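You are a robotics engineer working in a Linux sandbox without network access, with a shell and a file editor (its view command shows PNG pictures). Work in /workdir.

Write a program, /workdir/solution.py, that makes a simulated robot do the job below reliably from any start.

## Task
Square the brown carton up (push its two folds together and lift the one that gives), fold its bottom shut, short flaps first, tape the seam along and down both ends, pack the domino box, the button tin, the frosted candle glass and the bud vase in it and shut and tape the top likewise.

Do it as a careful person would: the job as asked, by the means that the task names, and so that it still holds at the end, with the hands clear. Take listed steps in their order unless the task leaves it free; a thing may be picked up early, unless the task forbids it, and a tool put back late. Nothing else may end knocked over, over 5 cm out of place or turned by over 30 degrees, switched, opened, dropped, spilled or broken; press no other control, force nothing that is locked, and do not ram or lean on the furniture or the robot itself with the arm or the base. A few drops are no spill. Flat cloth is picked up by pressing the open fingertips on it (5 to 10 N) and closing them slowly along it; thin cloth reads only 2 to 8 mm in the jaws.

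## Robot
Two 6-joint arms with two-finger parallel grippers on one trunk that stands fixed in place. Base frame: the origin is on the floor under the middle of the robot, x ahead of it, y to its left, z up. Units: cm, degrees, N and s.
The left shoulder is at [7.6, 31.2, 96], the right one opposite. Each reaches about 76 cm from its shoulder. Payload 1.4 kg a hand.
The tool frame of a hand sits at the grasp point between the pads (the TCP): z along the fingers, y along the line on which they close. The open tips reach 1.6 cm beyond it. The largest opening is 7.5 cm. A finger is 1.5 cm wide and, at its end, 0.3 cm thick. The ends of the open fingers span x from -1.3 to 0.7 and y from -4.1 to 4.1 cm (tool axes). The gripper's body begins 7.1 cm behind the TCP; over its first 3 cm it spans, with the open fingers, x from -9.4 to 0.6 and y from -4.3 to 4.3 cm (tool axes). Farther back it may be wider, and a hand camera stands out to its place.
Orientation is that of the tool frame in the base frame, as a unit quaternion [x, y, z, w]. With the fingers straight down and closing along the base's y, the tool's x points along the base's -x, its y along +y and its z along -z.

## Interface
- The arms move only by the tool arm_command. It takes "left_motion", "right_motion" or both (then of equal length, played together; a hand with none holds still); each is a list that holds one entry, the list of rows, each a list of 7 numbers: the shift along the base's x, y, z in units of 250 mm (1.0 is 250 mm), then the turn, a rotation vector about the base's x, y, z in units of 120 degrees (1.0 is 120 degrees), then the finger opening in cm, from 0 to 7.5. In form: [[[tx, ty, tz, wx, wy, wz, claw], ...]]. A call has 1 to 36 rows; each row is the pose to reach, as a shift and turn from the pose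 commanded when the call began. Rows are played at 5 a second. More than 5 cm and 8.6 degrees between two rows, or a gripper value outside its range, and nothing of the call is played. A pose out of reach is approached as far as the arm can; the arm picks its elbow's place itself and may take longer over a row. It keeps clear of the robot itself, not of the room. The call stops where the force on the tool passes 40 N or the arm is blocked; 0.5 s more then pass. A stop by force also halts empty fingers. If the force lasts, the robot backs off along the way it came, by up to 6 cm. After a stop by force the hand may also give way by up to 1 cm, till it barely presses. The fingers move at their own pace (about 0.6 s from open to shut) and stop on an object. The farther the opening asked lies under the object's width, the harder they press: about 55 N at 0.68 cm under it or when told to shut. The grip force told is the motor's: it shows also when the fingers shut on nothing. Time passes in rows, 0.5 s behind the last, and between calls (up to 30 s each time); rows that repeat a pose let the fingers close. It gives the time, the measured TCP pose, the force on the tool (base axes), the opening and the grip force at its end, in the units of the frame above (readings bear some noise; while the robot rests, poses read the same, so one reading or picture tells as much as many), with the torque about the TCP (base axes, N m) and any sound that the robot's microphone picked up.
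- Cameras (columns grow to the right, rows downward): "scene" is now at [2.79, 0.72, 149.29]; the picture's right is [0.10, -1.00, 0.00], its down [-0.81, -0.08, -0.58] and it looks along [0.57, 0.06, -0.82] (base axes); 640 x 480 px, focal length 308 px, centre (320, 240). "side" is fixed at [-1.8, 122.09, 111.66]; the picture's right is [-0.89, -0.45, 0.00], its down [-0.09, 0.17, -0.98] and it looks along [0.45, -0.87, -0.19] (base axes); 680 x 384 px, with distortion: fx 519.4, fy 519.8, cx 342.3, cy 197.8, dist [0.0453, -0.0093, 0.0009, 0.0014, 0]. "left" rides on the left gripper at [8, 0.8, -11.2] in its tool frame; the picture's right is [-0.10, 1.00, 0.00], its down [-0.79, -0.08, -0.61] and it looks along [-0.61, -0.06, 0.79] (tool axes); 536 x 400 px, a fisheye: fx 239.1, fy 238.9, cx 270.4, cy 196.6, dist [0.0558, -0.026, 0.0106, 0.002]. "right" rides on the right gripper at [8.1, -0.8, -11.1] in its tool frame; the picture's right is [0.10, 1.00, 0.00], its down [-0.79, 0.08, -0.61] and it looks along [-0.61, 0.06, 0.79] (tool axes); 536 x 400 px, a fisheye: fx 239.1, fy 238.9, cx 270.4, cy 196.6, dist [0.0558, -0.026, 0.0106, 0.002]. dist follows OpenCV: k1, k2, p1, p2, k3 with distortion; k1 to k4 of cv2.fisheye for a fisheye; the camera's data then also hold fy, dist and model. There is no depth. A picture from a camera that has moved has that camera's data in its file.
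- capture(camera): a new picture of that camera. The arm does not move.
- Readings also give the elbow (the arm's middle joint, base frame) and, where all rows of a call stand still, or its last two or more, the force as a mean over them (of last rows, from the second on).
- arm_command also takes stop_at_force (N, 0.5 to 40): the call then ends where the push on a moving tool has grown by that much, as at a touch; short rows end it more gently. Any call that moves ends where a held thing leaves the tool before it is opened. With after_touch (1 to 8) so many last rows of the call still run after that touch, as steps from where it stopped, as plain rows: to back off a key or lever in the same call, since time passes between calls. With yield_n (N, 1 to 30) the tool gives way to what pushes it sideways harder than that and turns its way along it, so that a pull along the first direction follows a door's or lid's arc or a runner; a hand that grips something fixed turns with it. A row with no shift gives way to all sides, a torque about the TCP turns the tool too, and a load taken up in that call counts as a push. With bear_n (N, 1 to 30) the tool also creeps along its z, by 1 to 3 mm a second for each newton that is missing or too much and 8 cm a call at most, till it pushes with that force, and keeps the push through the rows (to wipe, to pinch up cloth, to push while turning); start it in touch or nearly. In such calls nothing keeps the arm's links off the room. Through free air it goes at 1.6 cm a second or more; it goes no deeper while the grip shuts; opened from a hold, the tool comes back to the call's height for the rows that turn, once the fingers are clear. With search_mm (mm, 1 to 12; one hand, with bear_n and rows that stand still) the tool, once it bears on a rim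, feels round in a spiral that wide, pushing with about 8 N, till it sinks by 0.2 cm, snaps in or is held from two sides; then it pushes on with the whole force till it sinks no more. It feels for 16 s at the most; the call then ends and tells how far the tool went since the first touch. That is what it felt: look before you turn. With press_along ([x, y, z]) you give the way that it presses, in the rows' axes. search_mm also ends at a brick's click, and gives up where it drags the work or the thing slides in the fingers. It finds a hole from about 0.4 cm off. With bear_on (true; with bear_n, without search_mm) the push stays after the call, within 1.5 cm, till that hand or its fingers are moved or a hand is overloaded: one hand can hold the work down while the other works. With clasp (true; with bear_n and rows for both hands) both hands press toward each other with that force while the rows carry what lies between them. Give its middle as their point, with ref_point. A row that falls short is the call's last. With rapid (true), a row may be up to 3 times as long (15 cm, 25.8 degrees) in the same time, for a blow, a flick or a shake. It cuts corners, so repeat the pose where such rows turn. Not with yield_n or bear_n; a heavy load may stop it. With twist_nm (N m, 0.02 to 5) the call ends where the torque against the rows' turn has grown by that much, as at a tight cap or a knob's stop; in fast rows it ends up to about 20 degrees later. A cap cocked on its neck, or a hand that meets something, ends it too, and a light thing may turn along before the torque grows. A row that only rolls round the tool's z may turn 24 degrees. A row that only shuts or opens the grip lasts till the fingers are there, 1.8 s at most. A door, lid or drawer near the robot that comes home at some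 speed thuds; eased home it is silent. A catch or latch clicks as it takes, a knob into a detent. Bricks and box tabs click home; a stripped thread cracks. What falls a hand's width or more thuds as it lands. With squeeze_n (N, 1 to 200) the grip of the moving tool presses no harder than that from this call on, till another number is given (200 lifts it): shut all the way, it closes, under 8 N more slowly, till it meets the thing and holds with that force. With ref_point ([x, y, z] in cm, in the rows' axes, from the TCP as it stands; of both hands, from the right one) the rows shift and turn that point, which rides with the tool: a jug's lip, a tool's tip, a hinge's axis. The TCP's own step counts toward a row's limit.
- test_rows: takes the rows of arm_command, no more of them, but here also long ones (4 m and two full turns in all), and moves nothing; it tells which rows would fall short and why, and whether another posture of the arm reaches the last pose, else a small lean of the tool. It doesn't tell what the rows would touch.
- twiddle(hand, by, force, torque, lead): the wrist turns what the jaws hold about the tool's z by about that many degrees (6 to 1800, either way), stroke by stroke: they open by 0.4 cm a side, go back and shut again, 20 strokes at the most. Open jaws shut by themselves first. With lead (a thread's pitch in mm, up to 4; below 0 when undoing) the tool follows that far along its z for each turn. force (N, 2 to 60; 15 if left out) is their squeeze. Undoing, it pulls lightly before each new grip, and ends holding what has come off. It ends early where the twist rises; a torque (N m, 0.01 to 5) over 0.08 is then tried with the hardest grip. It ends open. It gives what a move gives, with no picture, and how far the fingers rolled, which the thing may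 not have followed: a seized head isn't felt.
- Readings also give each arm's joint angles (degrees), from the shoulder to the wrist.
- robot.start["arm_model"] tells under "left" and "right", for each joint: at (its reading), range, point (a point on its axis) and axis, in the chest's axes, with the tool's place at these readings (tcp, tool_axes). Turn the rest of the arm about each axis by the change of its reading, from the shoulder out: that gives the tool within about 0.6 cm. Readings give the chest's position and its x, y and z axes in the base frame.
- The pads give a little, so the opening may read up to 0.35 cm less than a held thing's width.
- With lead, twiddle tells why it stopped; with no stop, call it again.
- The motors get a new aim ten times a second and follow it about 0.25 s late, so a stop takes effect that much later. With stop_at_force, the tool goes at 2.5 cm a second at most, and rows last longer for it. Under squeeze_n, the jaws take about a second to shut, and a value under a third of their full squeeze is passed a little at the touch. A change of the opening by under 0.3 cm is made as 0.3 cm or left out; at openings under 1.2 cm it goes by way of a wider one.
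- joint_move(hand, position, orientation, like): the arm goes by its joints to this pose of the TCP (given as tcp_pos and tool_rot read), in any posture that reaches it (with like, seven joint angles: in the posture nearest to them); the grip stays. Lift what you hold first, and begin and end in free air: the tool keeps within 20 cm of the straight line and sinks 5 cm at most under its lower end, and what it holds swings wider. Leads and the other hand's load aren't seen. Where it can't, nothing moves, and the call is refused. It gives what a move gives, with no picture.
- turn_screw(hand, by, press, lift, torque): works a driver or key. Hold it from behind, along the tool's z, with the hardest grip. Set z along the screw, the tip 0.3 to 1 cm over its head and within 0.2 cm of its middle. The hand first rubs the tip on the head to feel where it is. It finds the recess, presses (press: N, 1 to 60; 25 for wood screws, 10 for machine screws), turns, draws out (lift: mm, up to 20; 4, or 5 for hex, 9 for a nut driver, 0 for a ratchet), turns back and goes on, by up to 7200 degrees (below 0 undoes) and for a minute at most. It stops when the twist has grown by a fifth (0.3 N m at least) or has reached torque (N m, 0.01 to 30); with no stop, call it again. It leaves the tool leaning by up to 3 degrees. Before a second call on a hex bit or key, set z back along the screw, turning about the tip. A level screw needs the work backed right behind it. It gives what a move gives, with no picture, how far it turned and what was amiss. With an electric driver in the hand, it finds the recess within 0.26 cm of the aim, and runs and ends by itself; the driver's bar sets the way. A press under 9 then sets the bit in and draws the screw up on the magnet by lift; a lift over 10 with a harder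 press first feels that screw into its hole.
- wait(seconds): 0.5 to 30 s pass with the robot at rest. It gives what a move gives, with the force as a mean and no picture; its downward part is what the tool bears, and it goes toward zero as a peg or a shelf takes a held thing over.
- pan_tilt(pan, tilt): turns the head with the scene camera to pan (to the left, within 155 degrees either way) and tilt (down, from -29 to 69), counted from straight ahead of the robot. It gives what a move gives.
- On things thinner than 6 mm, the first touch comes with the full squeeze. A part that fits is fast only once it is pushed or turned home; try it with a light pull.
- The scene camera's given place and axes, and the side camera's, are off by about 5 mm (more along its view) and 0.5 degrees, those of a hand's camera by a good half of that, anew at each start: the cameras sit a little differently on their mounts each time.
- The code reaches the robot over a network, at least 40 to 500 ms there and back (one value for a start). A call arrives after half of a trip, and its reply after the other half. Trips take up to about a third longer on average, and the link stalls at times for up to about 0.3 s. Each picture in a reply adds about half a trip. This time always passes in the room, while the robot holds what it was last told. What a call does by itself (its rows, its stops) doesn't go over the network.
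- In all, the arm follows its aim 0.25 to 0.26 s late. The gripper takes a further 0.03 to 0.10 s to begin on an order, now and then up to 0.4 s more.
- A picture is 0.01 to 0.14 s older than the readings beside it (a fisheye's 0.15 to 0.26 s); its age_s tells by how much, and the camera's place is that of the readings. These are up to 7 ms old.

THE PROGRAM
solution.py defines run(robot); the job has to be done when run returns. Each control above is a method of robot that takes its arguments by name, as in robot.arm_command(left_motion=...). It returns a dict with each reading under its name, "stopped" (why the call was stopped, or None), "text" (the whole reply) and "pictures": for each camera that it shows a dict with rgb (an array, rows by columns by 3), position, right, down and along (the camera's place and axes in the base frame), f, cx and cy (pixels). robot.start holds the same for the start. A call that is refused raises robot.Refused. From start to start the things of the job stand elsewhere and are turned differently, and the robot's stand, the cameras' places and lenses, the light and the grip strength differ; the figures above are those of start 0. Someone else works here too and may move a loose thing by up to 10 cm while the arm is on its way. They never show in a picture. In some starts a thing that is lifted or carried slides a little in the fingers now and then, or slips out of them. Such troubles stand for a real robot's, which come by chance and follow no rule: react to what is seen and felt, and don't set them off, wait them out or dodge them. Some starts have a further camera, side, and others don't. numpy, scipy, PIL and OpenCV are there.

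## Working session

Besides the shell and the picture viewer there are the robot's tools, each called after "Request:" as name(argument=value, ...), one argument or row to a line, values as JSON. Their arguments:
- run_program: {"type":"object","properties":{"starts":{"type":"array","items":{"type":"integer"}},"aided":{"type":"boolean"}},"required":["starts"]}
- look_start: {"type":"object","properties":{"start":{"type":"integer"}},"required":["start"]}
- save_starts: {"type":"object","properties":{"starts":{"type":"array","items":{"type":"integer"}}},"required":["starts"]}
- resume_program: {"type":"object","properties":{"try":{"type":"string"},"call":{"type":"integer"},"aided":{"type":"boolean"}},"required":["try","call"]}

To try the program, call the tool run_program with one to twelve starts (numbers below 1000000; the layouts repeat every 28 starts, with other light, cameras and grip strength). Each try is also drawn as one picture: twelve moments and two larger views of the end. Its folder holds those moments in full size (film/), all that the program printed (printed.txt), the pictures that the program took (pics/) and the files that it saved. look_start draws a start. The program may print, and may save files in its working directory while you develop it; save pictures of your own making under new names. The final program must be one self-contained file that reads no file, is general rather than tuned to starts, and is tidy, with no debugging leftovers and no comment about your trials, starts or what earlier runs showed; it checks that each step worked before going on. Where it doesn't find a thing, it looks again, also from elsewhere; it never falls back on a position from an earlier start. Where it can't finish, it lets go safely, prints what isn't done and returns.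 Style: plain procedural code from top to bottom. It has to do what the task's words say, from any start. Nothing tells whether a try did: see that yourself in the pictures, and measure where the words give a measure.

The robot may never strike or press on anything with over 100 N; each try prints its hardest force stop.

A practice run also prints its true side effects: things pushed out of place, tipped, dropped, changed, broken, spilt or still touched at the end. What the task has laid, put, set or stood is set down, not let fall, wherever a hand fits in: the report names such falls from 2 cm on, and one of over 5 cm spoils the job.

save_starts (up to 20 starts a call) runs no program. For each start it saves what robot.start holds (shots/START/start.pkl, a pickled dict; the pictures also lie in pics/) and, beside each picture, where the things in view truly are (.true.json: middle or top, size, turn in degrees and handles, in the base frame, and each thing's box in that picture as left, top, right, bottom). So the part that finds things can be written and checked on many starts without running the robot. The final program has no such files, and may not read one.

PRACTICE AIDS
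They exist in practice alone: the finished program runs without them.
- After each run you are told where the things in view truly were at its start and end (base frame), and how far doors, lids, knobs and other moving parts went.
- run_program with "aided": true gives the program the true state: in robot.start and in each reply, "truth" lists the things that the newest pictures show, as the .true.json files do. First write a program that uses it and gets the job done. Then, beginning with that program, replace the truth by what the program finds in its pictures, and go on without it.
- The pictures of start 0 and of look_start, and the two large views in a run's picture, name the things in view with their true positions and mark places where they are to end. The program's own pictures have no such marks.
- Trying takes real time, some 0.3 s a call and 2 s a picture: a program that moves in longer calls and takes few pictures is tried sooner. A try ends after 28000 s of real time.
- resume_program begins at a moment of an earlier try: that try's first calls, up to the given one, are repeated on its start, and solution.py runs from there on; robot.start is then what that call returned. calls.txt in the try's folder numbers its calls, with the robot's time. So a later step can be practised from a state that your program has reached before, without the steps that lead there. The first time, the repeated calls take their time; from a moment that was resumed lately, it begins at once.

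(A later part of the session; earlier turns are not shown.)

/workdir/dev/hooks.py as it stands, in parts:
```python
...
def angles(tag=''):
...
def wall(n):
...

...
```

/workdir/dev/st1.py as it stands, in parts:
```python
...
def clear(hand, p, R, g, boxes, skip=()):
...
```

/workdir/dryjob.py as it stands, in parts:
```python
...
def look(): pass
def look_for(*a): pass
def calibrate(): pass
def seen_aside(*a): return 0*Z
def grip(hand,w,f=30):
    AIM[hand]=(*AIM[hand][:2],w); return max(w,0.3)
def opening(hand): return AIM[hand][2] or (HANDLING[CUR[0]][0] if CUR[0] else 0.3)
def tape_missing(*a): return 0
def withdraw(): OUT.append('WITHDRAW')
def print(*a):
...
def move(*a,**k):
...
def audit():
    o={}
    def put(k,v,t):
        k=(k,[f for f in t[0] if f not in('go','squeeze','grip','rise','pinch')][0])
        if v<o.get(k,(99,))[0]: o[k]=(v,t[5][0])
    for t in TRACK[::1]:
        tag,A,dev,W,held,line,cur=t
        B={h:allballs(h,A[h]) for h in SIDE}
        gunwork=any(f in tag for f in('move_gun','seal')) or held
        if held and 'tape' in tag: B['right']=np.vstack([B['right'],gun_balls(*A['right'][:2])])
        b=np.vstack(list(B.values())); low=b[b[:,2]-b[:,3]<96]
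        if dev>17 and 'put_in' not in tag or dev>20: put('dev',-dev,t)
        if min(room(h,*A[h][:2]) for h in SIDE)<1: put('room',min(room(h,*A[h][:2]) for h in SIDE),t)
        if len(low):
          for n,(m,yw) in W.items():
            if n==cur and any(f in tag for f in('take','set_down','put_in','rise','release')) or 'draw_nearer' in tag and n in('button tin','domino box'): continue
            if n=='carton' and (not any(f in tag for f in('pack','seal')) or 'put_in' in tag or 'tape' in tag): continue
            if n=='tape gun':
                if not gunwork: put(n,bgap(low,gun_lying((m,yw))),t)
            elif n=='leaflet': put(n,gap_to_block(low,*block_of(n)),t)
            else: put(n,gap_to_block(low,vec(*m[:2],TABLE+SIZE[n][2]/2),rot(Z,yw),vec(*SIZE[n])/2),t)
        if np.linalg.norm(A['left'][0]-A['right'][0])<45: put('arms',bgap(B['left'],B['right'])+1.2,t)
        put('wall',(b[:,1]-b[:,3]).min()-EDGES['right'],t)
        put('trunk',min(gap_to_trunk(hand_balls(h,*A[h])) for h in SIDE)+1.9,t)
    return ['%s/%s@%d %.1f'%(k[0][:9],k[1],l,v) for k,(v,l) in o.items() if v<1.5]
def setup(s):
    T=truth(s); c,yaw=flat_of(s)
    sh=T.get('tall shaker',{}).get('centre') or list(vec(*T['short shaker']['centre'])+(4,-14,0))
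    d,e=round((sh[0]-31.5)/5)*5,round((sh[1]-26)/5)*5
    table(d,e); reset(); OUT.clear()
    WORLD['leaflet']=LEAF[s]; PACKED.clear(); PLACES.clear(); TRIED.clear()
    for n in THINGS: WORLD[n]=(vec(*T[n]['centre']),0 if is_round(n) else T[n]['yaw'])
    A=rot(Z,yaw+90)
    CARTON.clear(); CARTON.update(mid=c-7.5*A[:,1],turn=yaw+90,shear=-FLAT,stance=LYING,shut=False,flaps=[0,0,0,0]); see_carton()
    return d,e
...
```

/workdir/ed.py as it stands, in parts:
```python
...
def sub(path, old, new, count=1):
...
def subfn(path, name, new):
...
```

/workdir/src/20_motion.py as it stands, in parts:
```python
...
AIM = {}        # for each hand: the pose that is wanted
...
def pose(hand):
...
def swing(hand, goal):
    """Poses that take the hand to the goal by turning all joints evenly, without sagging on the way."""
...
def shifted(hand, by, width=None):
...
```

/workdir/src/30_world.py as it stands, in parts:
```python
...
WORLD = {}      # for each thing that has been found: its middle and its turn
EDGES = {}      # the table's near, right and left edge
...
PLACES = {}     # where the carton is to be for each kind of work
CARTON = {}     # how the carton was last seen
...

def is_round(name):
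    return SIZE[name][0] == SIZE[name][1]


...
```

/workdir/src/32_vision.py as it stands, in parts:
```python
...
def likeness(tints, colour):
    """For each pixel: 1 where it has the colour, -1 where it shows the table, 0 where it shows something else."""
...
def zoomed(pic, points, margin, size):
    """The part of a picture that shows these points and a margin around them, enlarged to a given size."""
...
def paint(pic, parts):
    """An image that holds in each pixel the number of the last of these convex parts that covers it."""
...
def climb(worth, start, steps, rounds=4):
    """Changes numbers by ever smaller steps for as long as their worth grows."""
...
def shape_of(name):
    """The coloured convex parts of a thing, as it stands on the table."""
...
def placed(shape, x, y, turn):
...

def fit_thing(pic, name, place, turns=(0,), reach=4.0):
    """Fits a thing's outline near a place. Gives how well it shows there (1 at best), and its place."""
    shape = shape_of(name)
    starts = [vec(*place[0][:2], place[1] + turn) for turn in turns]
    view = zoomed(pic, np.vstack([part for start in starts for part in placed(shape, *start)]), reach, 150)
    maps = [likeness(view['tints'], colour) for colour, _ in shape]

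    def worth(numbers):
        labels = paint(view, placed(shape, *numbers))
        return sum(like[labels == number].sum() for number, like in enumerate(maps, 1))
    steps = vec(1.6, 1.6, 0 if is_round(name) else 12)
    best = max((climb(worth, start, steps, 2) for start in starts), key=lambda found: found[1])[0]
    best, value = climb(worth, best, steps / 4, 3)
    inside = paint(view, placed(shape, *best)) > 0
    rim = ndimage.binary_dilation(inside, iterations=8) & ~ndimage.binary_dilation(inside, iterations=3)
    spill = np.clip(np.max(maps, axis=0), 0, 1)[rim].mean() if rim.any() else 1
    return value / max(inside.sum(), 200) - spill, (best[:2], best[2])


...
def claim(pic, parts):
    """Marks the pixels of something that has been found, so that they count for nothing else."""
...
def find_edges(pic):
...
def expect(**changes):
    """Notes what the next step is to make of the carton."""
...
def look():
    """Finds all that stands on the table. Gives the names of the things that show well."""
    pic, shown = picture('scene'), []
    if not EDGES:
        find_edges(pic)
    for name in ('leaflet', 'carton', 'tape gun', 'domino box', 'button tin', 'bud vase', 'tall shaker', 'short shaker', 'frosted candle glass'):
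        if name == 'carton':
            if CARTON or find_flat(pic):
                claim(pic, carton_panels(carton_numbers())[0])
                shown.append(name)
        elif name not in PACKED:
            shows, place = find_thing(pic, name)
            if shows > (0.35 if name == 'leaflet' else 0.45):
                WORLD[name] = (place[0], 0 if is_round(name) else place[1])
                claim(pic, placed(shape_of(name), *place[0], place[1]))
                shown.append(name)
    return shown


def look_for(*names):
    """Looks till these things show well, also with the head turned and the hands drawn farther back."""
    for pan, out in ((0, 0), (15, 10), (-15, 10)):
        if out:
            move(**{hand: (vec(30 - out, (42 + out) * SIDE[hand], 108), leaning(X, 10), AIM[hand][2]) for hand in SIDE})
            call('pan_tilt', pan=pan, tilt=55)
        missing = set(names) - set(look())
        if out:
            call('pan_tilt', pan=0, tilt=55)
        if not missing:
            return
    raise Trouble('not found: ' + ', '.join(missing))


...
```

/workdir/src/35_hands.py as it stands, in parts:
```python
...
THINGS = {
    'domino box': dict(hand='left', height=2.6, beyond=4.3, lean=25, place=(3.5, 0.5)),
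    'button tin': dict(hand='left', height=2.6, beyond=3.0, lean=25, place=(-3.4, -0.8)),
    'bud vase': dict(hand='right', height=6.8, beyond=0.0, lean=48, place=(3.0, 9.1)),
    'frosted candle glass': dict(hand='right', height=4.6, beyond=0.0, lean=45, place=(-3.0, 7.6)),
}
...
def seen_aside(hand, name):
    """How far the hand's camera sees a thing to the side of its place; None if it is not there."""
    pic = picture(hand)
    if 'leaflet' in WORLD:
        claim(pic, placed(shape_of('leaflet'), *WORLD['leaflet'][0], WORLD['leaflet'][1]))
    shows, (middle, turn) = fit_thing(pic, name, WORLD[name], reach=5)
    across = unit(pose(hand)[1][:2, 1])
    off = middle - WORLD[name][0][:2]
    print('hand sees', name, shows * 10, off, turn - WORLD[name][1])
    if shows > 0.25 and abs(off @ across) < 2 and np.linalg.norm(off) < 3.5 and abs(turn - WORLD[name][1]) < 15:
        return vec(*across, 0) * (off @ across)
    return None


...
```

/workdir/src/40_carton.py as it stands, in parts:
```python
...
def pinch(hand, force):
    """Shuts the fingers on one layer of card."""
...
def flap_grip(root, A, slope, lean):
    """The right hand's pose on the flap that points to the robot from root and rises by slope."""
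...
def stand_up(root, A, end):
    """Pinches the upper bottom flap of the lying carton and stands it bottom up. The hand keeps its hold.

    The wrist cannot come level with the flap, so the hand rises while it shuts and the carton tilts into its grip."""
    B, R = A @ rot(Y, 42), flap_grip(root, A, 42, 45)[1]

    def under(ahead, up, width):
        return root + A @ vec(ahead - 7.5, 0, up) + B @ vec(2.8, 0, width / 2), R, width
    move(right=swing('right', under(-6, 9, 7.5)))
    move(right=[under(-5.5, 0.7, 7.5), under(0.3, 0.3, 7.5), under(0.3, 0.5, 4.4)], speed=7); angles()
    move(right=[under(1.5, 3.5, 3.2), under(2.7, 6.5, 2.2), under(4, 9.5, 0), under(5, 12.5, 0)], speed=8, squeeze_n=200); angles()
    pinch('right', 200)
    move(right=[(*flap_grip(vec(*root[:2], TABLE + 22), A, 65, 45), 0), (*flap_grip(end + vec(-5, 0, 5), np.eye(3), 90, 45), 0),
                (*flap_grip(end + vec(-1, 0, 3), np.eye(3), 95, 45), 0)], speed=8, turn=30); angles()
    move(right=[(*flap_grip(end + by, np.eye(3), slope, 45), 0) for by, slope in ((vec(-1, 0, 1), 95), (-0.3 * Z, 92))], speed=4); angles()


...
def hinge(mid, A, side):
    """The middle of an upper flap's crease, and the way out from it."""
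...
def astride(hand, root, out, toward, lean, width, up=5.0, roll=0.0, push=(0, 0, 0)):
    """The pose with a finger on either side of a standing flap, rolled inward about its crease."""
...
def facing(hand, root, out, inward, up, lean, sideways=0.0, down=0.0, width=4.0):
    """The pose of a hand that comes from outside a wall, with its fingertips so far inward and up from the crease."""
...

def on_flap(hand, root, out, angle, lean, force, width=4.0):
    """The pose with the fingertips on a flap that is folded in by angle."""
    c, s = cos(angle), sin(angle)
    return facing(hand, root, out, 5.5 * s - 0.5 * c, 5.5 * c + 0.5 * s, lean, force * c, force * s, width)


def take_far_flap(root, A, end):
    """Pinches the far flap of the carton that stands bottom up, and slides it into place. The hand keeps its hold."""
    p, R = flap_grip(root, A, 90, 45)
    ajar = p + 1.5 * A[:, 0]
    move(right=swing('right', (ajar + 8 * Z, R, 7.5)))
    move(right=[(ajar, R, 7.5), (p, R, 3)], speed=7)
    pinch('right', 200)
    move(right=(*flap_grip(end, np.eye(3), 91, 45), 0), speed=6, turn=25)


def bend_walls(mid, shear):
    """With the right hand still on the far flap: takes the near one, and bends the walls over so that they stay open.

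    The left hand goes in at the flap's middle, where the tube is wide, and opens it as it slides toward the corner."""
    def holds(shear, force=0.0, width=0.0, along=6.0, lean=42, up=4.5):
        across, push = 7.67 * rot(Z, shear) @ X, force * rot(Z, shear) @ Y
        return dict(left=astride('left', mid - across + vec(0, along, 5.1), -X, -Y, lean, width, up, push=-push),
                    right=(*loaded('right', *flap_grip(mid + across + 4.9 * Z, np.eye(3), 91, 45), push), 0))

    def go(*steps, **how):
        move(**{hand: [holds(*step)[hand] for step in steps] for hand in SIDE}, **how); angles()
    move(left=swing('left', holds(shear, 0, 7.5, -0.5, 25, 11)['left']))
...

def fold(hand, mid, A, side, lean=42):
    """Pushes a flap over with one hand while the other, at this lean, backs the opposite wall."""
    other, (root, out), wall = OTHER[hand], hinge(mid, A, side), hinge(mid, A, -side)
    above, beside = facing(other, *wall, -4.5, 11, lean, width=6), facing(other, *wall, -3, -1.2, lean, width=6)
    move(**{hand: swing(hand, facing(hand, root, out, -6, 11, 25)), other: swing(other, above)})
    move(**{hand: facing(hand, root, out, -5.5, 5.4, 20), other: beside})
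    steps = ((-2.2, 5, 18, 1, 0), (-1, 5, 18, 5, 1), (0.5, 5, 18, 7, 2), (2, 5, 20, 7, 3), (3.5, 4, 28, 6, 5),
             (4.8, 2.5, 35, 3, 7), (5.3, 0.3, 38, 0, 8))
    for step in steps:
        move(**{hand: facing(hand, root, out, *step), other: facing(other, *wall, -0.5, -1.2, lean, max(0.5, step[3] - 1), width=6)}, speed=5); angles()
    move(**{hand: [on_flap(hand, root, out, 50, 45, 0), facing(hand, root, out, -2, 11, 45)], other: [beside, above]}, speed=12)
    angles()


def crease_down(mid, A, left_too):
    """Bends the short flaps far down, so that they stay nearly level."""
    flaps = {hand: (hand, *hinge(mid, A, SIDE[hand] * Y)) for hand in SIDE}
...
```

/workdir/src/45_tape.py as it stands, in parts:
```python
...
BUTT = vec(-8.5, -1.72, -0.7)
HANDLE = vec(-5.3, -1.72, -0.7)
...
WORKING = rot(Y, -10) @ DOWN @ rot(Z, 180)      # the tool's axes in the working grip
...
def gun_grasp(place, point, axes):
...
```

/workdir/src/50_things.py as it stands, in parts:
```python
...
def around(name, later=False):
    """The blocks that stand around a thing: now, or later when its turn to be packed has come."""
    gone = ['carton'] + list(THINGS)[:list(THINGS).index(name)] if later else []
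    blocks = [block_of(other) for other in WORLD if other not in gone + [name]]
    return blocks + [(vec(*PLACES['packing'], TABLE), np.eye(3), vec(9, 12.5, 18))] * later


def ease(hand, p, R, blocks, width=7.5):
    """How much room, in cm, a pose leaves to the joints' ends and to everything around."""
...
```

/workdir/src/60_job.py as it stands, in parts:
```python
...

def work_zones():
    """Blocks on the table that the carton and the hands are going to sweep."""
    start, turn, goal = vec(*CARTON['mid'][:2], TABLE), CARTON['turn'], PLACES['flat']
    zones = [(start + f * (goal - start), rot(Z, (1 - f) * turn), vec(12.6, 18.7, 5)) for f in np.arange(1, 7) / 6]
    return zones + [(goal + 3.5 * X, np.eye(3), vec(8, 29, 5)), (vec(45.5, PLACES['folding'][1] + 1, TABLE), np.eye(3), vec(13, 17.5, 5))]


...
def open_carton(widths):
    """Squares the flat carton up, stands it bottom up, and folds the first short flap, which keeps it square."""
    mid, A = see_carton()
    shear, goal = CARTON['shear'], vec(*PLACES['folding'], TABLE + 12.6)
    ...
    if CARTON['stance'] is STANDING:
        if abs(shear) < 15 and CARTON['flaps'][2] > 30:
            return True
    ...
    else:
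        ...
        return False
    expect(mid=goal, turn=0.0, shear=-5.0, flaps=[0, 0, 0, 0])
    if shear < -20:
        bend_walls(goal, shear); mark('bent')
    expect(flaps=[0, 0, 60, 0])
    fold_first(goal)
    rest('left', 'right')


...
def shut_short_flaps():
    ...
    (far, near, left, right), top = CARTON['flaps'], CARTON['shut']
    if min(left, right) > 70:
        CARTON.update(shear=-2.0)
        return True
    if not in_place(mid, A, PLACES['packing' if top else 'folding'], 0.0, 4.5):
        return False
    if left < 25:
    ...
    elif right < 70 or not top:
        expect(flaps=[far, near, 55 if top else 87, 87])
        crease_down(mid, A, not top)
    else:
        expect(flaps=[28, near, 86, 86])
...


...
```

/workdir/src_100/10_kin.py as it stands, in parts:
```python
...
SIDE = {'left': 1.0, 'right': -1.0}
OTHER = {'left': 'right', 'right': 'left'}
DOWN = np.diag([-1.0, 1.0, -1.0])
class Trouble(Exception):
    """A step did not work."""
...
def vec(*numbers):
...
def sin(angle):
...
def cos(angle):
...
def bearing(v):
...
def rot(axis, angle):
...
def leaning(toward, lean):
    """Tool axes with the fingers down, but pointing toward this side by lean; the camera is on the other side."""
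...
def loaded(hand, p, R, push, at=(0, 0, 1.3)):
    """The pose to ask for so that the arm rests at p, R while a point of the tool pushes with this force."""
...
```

View /workdir/v/a.png

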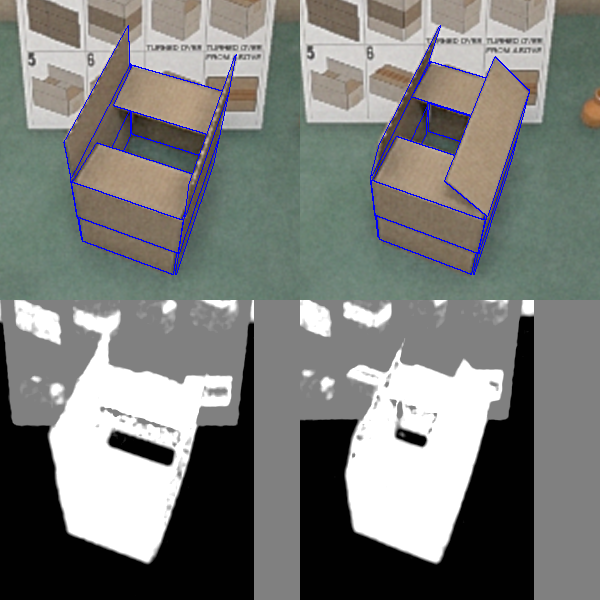

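```bash
cd /workdir && cat > /tmp/e3.py <<'EOF'
import sys; sys.path.insert(0,'/workdir')
from ed import *
V='32_vision.py'
sub(V,"""    if 'leaflet' in WORLD:
        behind = paint(view, placed(shape_of('leaflet'), *WORLD['leaflet'][0], WORLD['leaflet'][1])) > 0
        like[behind] -= np.maximum(likeness(view['tints'], 'white'), 0)[behind] + 0.2 * (like[behind] <= 0)
""","""    behind = paint(view, parts_of('leaflet')) > 0
    like[behind] -= np.maximum(likeness(view['tints'], 'white'), 0)[behind] + 0.2 * (like[behind] <= 0)
""")
sub(V,"""    rim = ndimage.binary_dilation(inside, iterations=8) & ~ndimage.binary_dilation(inside, iterations=3)
    shows = like[inside].sum() / max(inside.sum(), 200) - 2 * np.maximum(like, 0)[rim].sum() / max(rim.sum(), 1)
""","""    shows = like[inside].sum() / max(inside.sum(), 200) - 2 * spill(like * ~behind, inside)
""")
sub(V,"""    rim = ndimage.binary_dilation(inside, iterations=8) & ~ndimage.binary_dilation(inside, iterations=3)
    spill = np.clip(np.max(maps, axis=0), 0, 1)[rim].mean() if rim.any() else 1
    return value / max(inside.sum(), 200) - spill, (best[:2], best[2])
""","""    return value / max(inside.sum(), 200) - spill(np.max(maps, axis=0), inside), (best[:2], best[2])
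""")
sub(V,"def fit_thing(pic, name, place, turns=(0,), reach=4.0):",'''def parts_of(name):
    return placed(shape_of(name), *WORLD[name][0][:2], WORLD[name][1]) if name in WORLD else []


def spill(like, inside):
    """How much of a colour shows just outside an outline."""
    rim = ndimage.binary_dilation(inside, iterations=8) & ~ndimage.binary_dilation(inside, iterations=3)
    return np.maximum(like, 0)[rim].sum() / max(rim.sum(), 1)


def fit_thing(pic, name, place, reach=4.0):''')
sub(V,"""    starts = [vec(*place[0][:2], place[1] + turn) for turn in turns]
    view = zoomed(pic, np.vstack([part for start in starts for part in placed(shape, *start)]), reach, 150)
""","""    start = vec(*place[0][:2], place[1])
    view = zoomed(pic, np.vstack(placed(shape, *start)), reach, 150)
""")
sub(V,"""    best = max((climb(worth, start, steps, 2) for start in starts), key=lambda found: found[1])[0]
    best, value = climb(worth, best, steps / 4, 3)
""","""    best, value = climb(worth, start, steps, 5)
""")
sub(V,"claim(pic, placed(shape_of(name), *place[0], place[1]))","claim(pic, parts_of(name))")
sub(V,"""    if not EDGES:
        find_edges(pic)
""","""    if not PLACES or not EDGES:
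        find_edges(pic)
""")
sub(V,"(vec(30 - out, (42 + out) * SIDE[hand], 108), leaning(X, 10), AIM[hand][2])","(vec(30 - out, 42 * SIDE[hand], 108), leaning(X, 10), AIM[hand][2])")
sub(V,"((0, 0), (15, 10), (-15, 10))","((0, 0), (15, 7), (-15, 7))")
sub('35_hands.py',"""    if 'leaflet' in WORLD:
        claim(pic, placed(shape_of('leaflet'), *WORLD['leaflet'][0], WORLD['leaflet'][1]))
""","    claim(pic, parts_of('leaflet'))\n")
sub('30_world.py',"def is_round(",'''def side_wall():
    """The room's wall that runs along the table's right edge, as a block."""
    return vec(50, EDGES['right'] - 14, 100), np.eye(3), vec(80, 10, 100)


def is_round(''')
sub('50_things.py',"for other in WORLD if other not in gone + [name]]","for other in WORLD if other not in gone + [name]] + [side_wall()]")
J='60_job.py'
sub(J,"""    calibrate()
    look_for('carton', 'tape gun', *THINGS)
    butt = gun_grasp(WORLD['tape gun'], BUTT, DOWN)[0] + vec(1, -13, 0)
    turn = bearing(butt - vec(6, -30, 0)) + 78
    PLACES['gun ready'] = (butt - rot(Z, turn) @ BUTT, turn)
""","""    calibrate()
    EDGES.clear()
    look_for('carton', 'tape gun', *THINGS)
    PLACES['gun ready'] = ready_place(); print(PLACES['gun ready'])
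""")
sub(J,"def work_zones():",'''def ready_place():
    """A place for the gun: turned so that the wrist can take the working grip, and as far right as the wall allows."""
    ahead = gun_grasp(WORLD['tape gun'], HANDLE, WORKING)[0][0]
    for aside, turn in itertools.product(np.arange(6, 20, 0.5), range(10, 60, 2)):
        place = (vec(ahead, EDGES['right'] + aside, 0) - rot(Z, turn) @ HANDLE, turn)
        poses = [gun_grasp(place, *hold) for hold in ((HANDLE, WORKING), (BUTT, DOWN))]
        if min(ease('right', p + 2 * Z, R, [side_wall()]) for p, R in poses) > 2.2:
            return place
    raise Trouble('there is no place for the tape gun')


def work_zones():''')
sub(J,"if abs(shear) < 15 and CARTON['flaps'][2] > 30:","if abs(shear) < 15 and CARTON['flaps'][2] > 65:")
sub(J,"""    expect(mid=goal, turn=0.0, shear=-5.0, flaps=[0, 0, 0, 0])
""","""    expect(mid=goal, turn=0.0, shear=-5.0)
""")
sub(J,"""    expect(flaps=[0, 0, 60, 0])
    fold_first(goal)
""","""    expect(shear=-2.0, flaps=[0, 0, 87, 0])
    fold_first(goal, CARTON['flaps'][2])
""")
sub(J,"""        expect(flaps=[far, near, 55 if top else 87, 87])
        crease_down(mid, A, not top)
""","""        expect(flaps=[far, near, 55 if top else 87, 87])
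        crease_down(mid, A, left=97 if top or left > 70 else 152, right=152)
""")
sub(J,"""    if min(left, right) > 70:
        CARTON.update(shear=-2.0)
        return True
""","""    if min(left, right) > 70:
        return True
""")
C='40_carton.py'
sub(C,"right=(*loaded('right', *flap_grip(mid + across + 4.9 * Z, np.eye(3), 91, 45), push), 0))","right=(*loaded('right', *flap_grip(mid + across + 4.9 * Z, np.eye(3), 96, 45), push), 0))")
sub(C,"np.eye(3), 91, 45), 0), speed=6, turn=25)","np.eye(3), 95, 45), 0), speed=6, turn=25)")
sub(C,"((vec(-1, 0, 1), 95), (-0.3 * Z, 92))","((vec(-1, 0, 1), 97), (-0.3 * Z, 95))")
subfn(C,'on_flap','''
def on_flap(hand, root, out, angle, lean, force, width=4.0):
    """The pose with the fingertips on a flap that is folded in by angle, pushing square to it."""
    c, s, slope = cos(angle), sin(angle), max(angle, 24)
    return facing(hand, root, out, 5.7 * s - 0.5 * c, 5.7 * c + 0.5 * s, lean, force * cos(slope), force * sin(slope), width)


def push_flap(hand, root, out, angle, goal, leans, backing):
    """Pushes a flap on from an angle to the goal, harder where it holds back.

    The hand's lean goes from the first of the leans to the second; backing gives the other hand's pose for a push."""
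    force = 3.0
    for _ in range(24):
        ahead = angle + 12
        move(**{hand: on_flap(hand, root, out, ahead, np.interp(ahead, (30, 75), leans), force),
                OTHER[hand]: backing(force * cos(max(ahead, 24)))}, speed=6); angles()
        p, R = pose(hand)
        tip = p + 1.5 * R[:, 2] - root
        angle = bearing((tip[2], -tip @ out)) + 5
        force = max(2.0, force + 0.13 * (ahead - angle))
        print('    push', angle, force)
        if angle > goal:
            return
        if force > 14:
            break
    raise Trouble('a flap is stuck')
''')
subfn(C,'fold_first','''
def fold_first(mid, angle):
    """With the right hand still on the far flap: sets the walls square, and folds the left flap, which keeps them so.

    The flap is first rolled in between the long ones in a pinch. Then it is pushed near the held corner, where the
    push does not shear the tube."""
    def anchor(slope):
        return (*flap_grip(mid + vec(7.67, 0, 4.9), np.eye(3), slope, 45), 0)
    root, out = hinge(mid, np.eye(3), Y)
    flap = ('left', root + 1.5 * X, out, X, 44)
    ajar = ('left', root + 1.5 * X + (1 - 3.75 * sin(angle)) * out, out, X, 44, 7.5)
    move(left=swing('left', astride(*ajar, up=12)), right=anchor(101))
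    move(left=astride(*ajar), speed=10)
    move(left=[astride(*flap, 4), astride(*flap, 2)], speed=4)
    pinch('left', 40)
    move(left=[astride(*flap, 0, roll=roll) for roll in (13, 26, 38, 52)], speed=6, turn=25); angles()
    move(left=[astride(*flap, 0, roll=24), astride(*flap, 4, roll=22), astride(*flap, 4, up=12, roll=10)], speed=8); angles()
    corner = root + 4.2 * X
    move(left=[facing('left', corner, out, -1, 11, 42), facing('left', corner, out, -1, 5.8, 42)], right=anchor(96))
    push_flap('left', corner, out, 8, 72, (42, 40), lambda push: anchor(96))
    move(left=[on_flap('left', corner, out, 35, 42, 0), facing('left', corner, out, 1, 10, 40)], speed=10); angles()
    crease_down(mid, np.eye(3), left=152)
    grip('right', 4)
    move(right=shifted('right', vec(0, -5, 6)), speed=12)
''')
subfn(C,'fold','''
def fold(hand, mid, A, side, lean=42):
    """Pushes a flap over with one hand while the other, at this lean, backs the opposite wall."""
    other, (root, out), wall = OTHER[hand], hinge(mid, A, side), hinge(mid, A, -side)

    def backing(push):
        return facing(other, *wall, -0.5, -1.2, lean, push, width=6)
    above, beside = facing(other, *wall, -4.5, 11, lean, width=6), facing(other, *wall, -3, -1.2, lean, width=6)
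    move(**{hand: swing(hand, facing(hand, root, out, -6, 11, 25)), other: swing(other, above)})
    move(**{hand: facing(hand, root, out, -5.5, 5.6, 20), other: beside})
    move(**{hand: on_flap(hand, root, out, -20, 18, 0), other: backing(0.5)}, speed=6)
    push_flap(hand, root, out, -20, 68, (18, 37), backing)
    move(**{hand: on_flap(hand, root, out, 92, 38, 8), other: backing(0.5)}, speed=6); angles()
    move(**{hand: [on_flap(hand, root, out, 50, 45, 0), facing(hand, root, out, -2, 11, 45)], other: [beside, above]}, speed=12)
    angles()
''')
subfn(C,'crease_down','''
def crease_down(mid, A, **depths):
    """Each of the named hands bends the half folded short flap on its side so far down; bent far, it stays level."""
    flaps = {hand: (hand, *hinge(mid, A, SIDE[hand] * Y)) for hand in depths}
    down = ((35, 42, 0), (60, 40, 1), (80, 38, 3), (97, 36, 4), (115, 30, 4), (135, 22, 4), (152, 15, 4))
    move(**{hand: swing(hand, facing(*flaps[hand], 1, 10, 40)) for hand in depths})
    move(**{hand: [on_flap(*flaps[hand], *step) for step in down if step[0] <= depths[hand]] for hand in depths}, speed=6); angles()
    move(**{hand: [on_flap(*flaps[hand], *step, 0) for step in ((depths[hand] * 0.75, 32), (75, 36), (40, 40))]
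            + [facing(*flaps[hand], -4, 12, 40)] for hand in depths}, speed=12); angles()
''')
EOF
python /tmp/e3.py; sed -i "s/put('wall',(b\[:,1\]-b\[:,3\]).min()-EDGES\['right'\],t)/put('wall',(b[:,1]-b[:,3]).min()-EDGES['right']+4,t)/; s/^def look_for(\*a): pass/def look_for(*a): EDGES.update(EDG)/; s/    table(d,e); reset()/    table(d,e); EDG.update(EDGES); reset()/; s/^OUT=\[\]/OUT=[]; EDG={}/" dryjob.py; sed -i 's/ok //' /dev/null; ./py dryjob.py 1 15 5 2 0 19 | cut -c1-420
```

```text
1 (0, 0) ok 5s se:domi se:bud  se:fros drag | arms/fold_first@961 0.7, arms/crease_down@993 -1.1, tall shak/tip_over@1043 1.1
15 (5, 0) ok 5s se:butt se:bud  se:fros drag | tape gun/square_up@829 1.4, arms/fold_first@961 0.7, arms/crease_down@993 -1.1
5 (10, 0) ok 4s se:domi se:bud  drag | tape gun/square_up@829 1.0, arms/fold_first@961 0.7, arms/crease_down@993 -1.1, carton/take@743 0.8, carton/pack@722 1.1
2 (15, 0) ok 4s drag se:domi se:butt se:fros | tape gun/square_up@829 1.1, arms/fold_first@961 0.7, arms/crease_down@993 -1.1
0 (15, -5) ok 4s se:bud  se:fros drag se:butt | tape gun/square_up@829 1.0, arms/fold_first@961 0.7, arms/crease_down@993 -1.1
19 (15, -10) ok 3s drag se:butt | tape gun/square_up@829 -1.1, arms/fold_first@961 0.2, arms/crease_down@993 -1.1sed: couldn't edit /dev/null: not a regular file
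```

```bash
cd /workdir && ls && wc -l src/*
```

```text
build.py
dev
dry.py
dryjob.py
ed.py
ev.py
last.sh
lay.py
leaf.pkl
lg
mk.sh
mont.py
ns.py
pics
py
q.py
runs
shots
solution.py
src
src_100
stages.py
start0
t.py
t1.py
t1b.py
t1c.py
t2.py
t3.py
tl.py
v
vw.py
zv.py
  175 src/10_kin.py
  128 src/20_motion.py
   40 src/30_world.py
  343 src/32_vision.py
   99 src/35_hands.py
  237 src/40_carton.py
   47 src/42_turn.py
  124 src/45_tape.py
  181 src/50_things.py
  248 src/60_job.py
 1622 total
```

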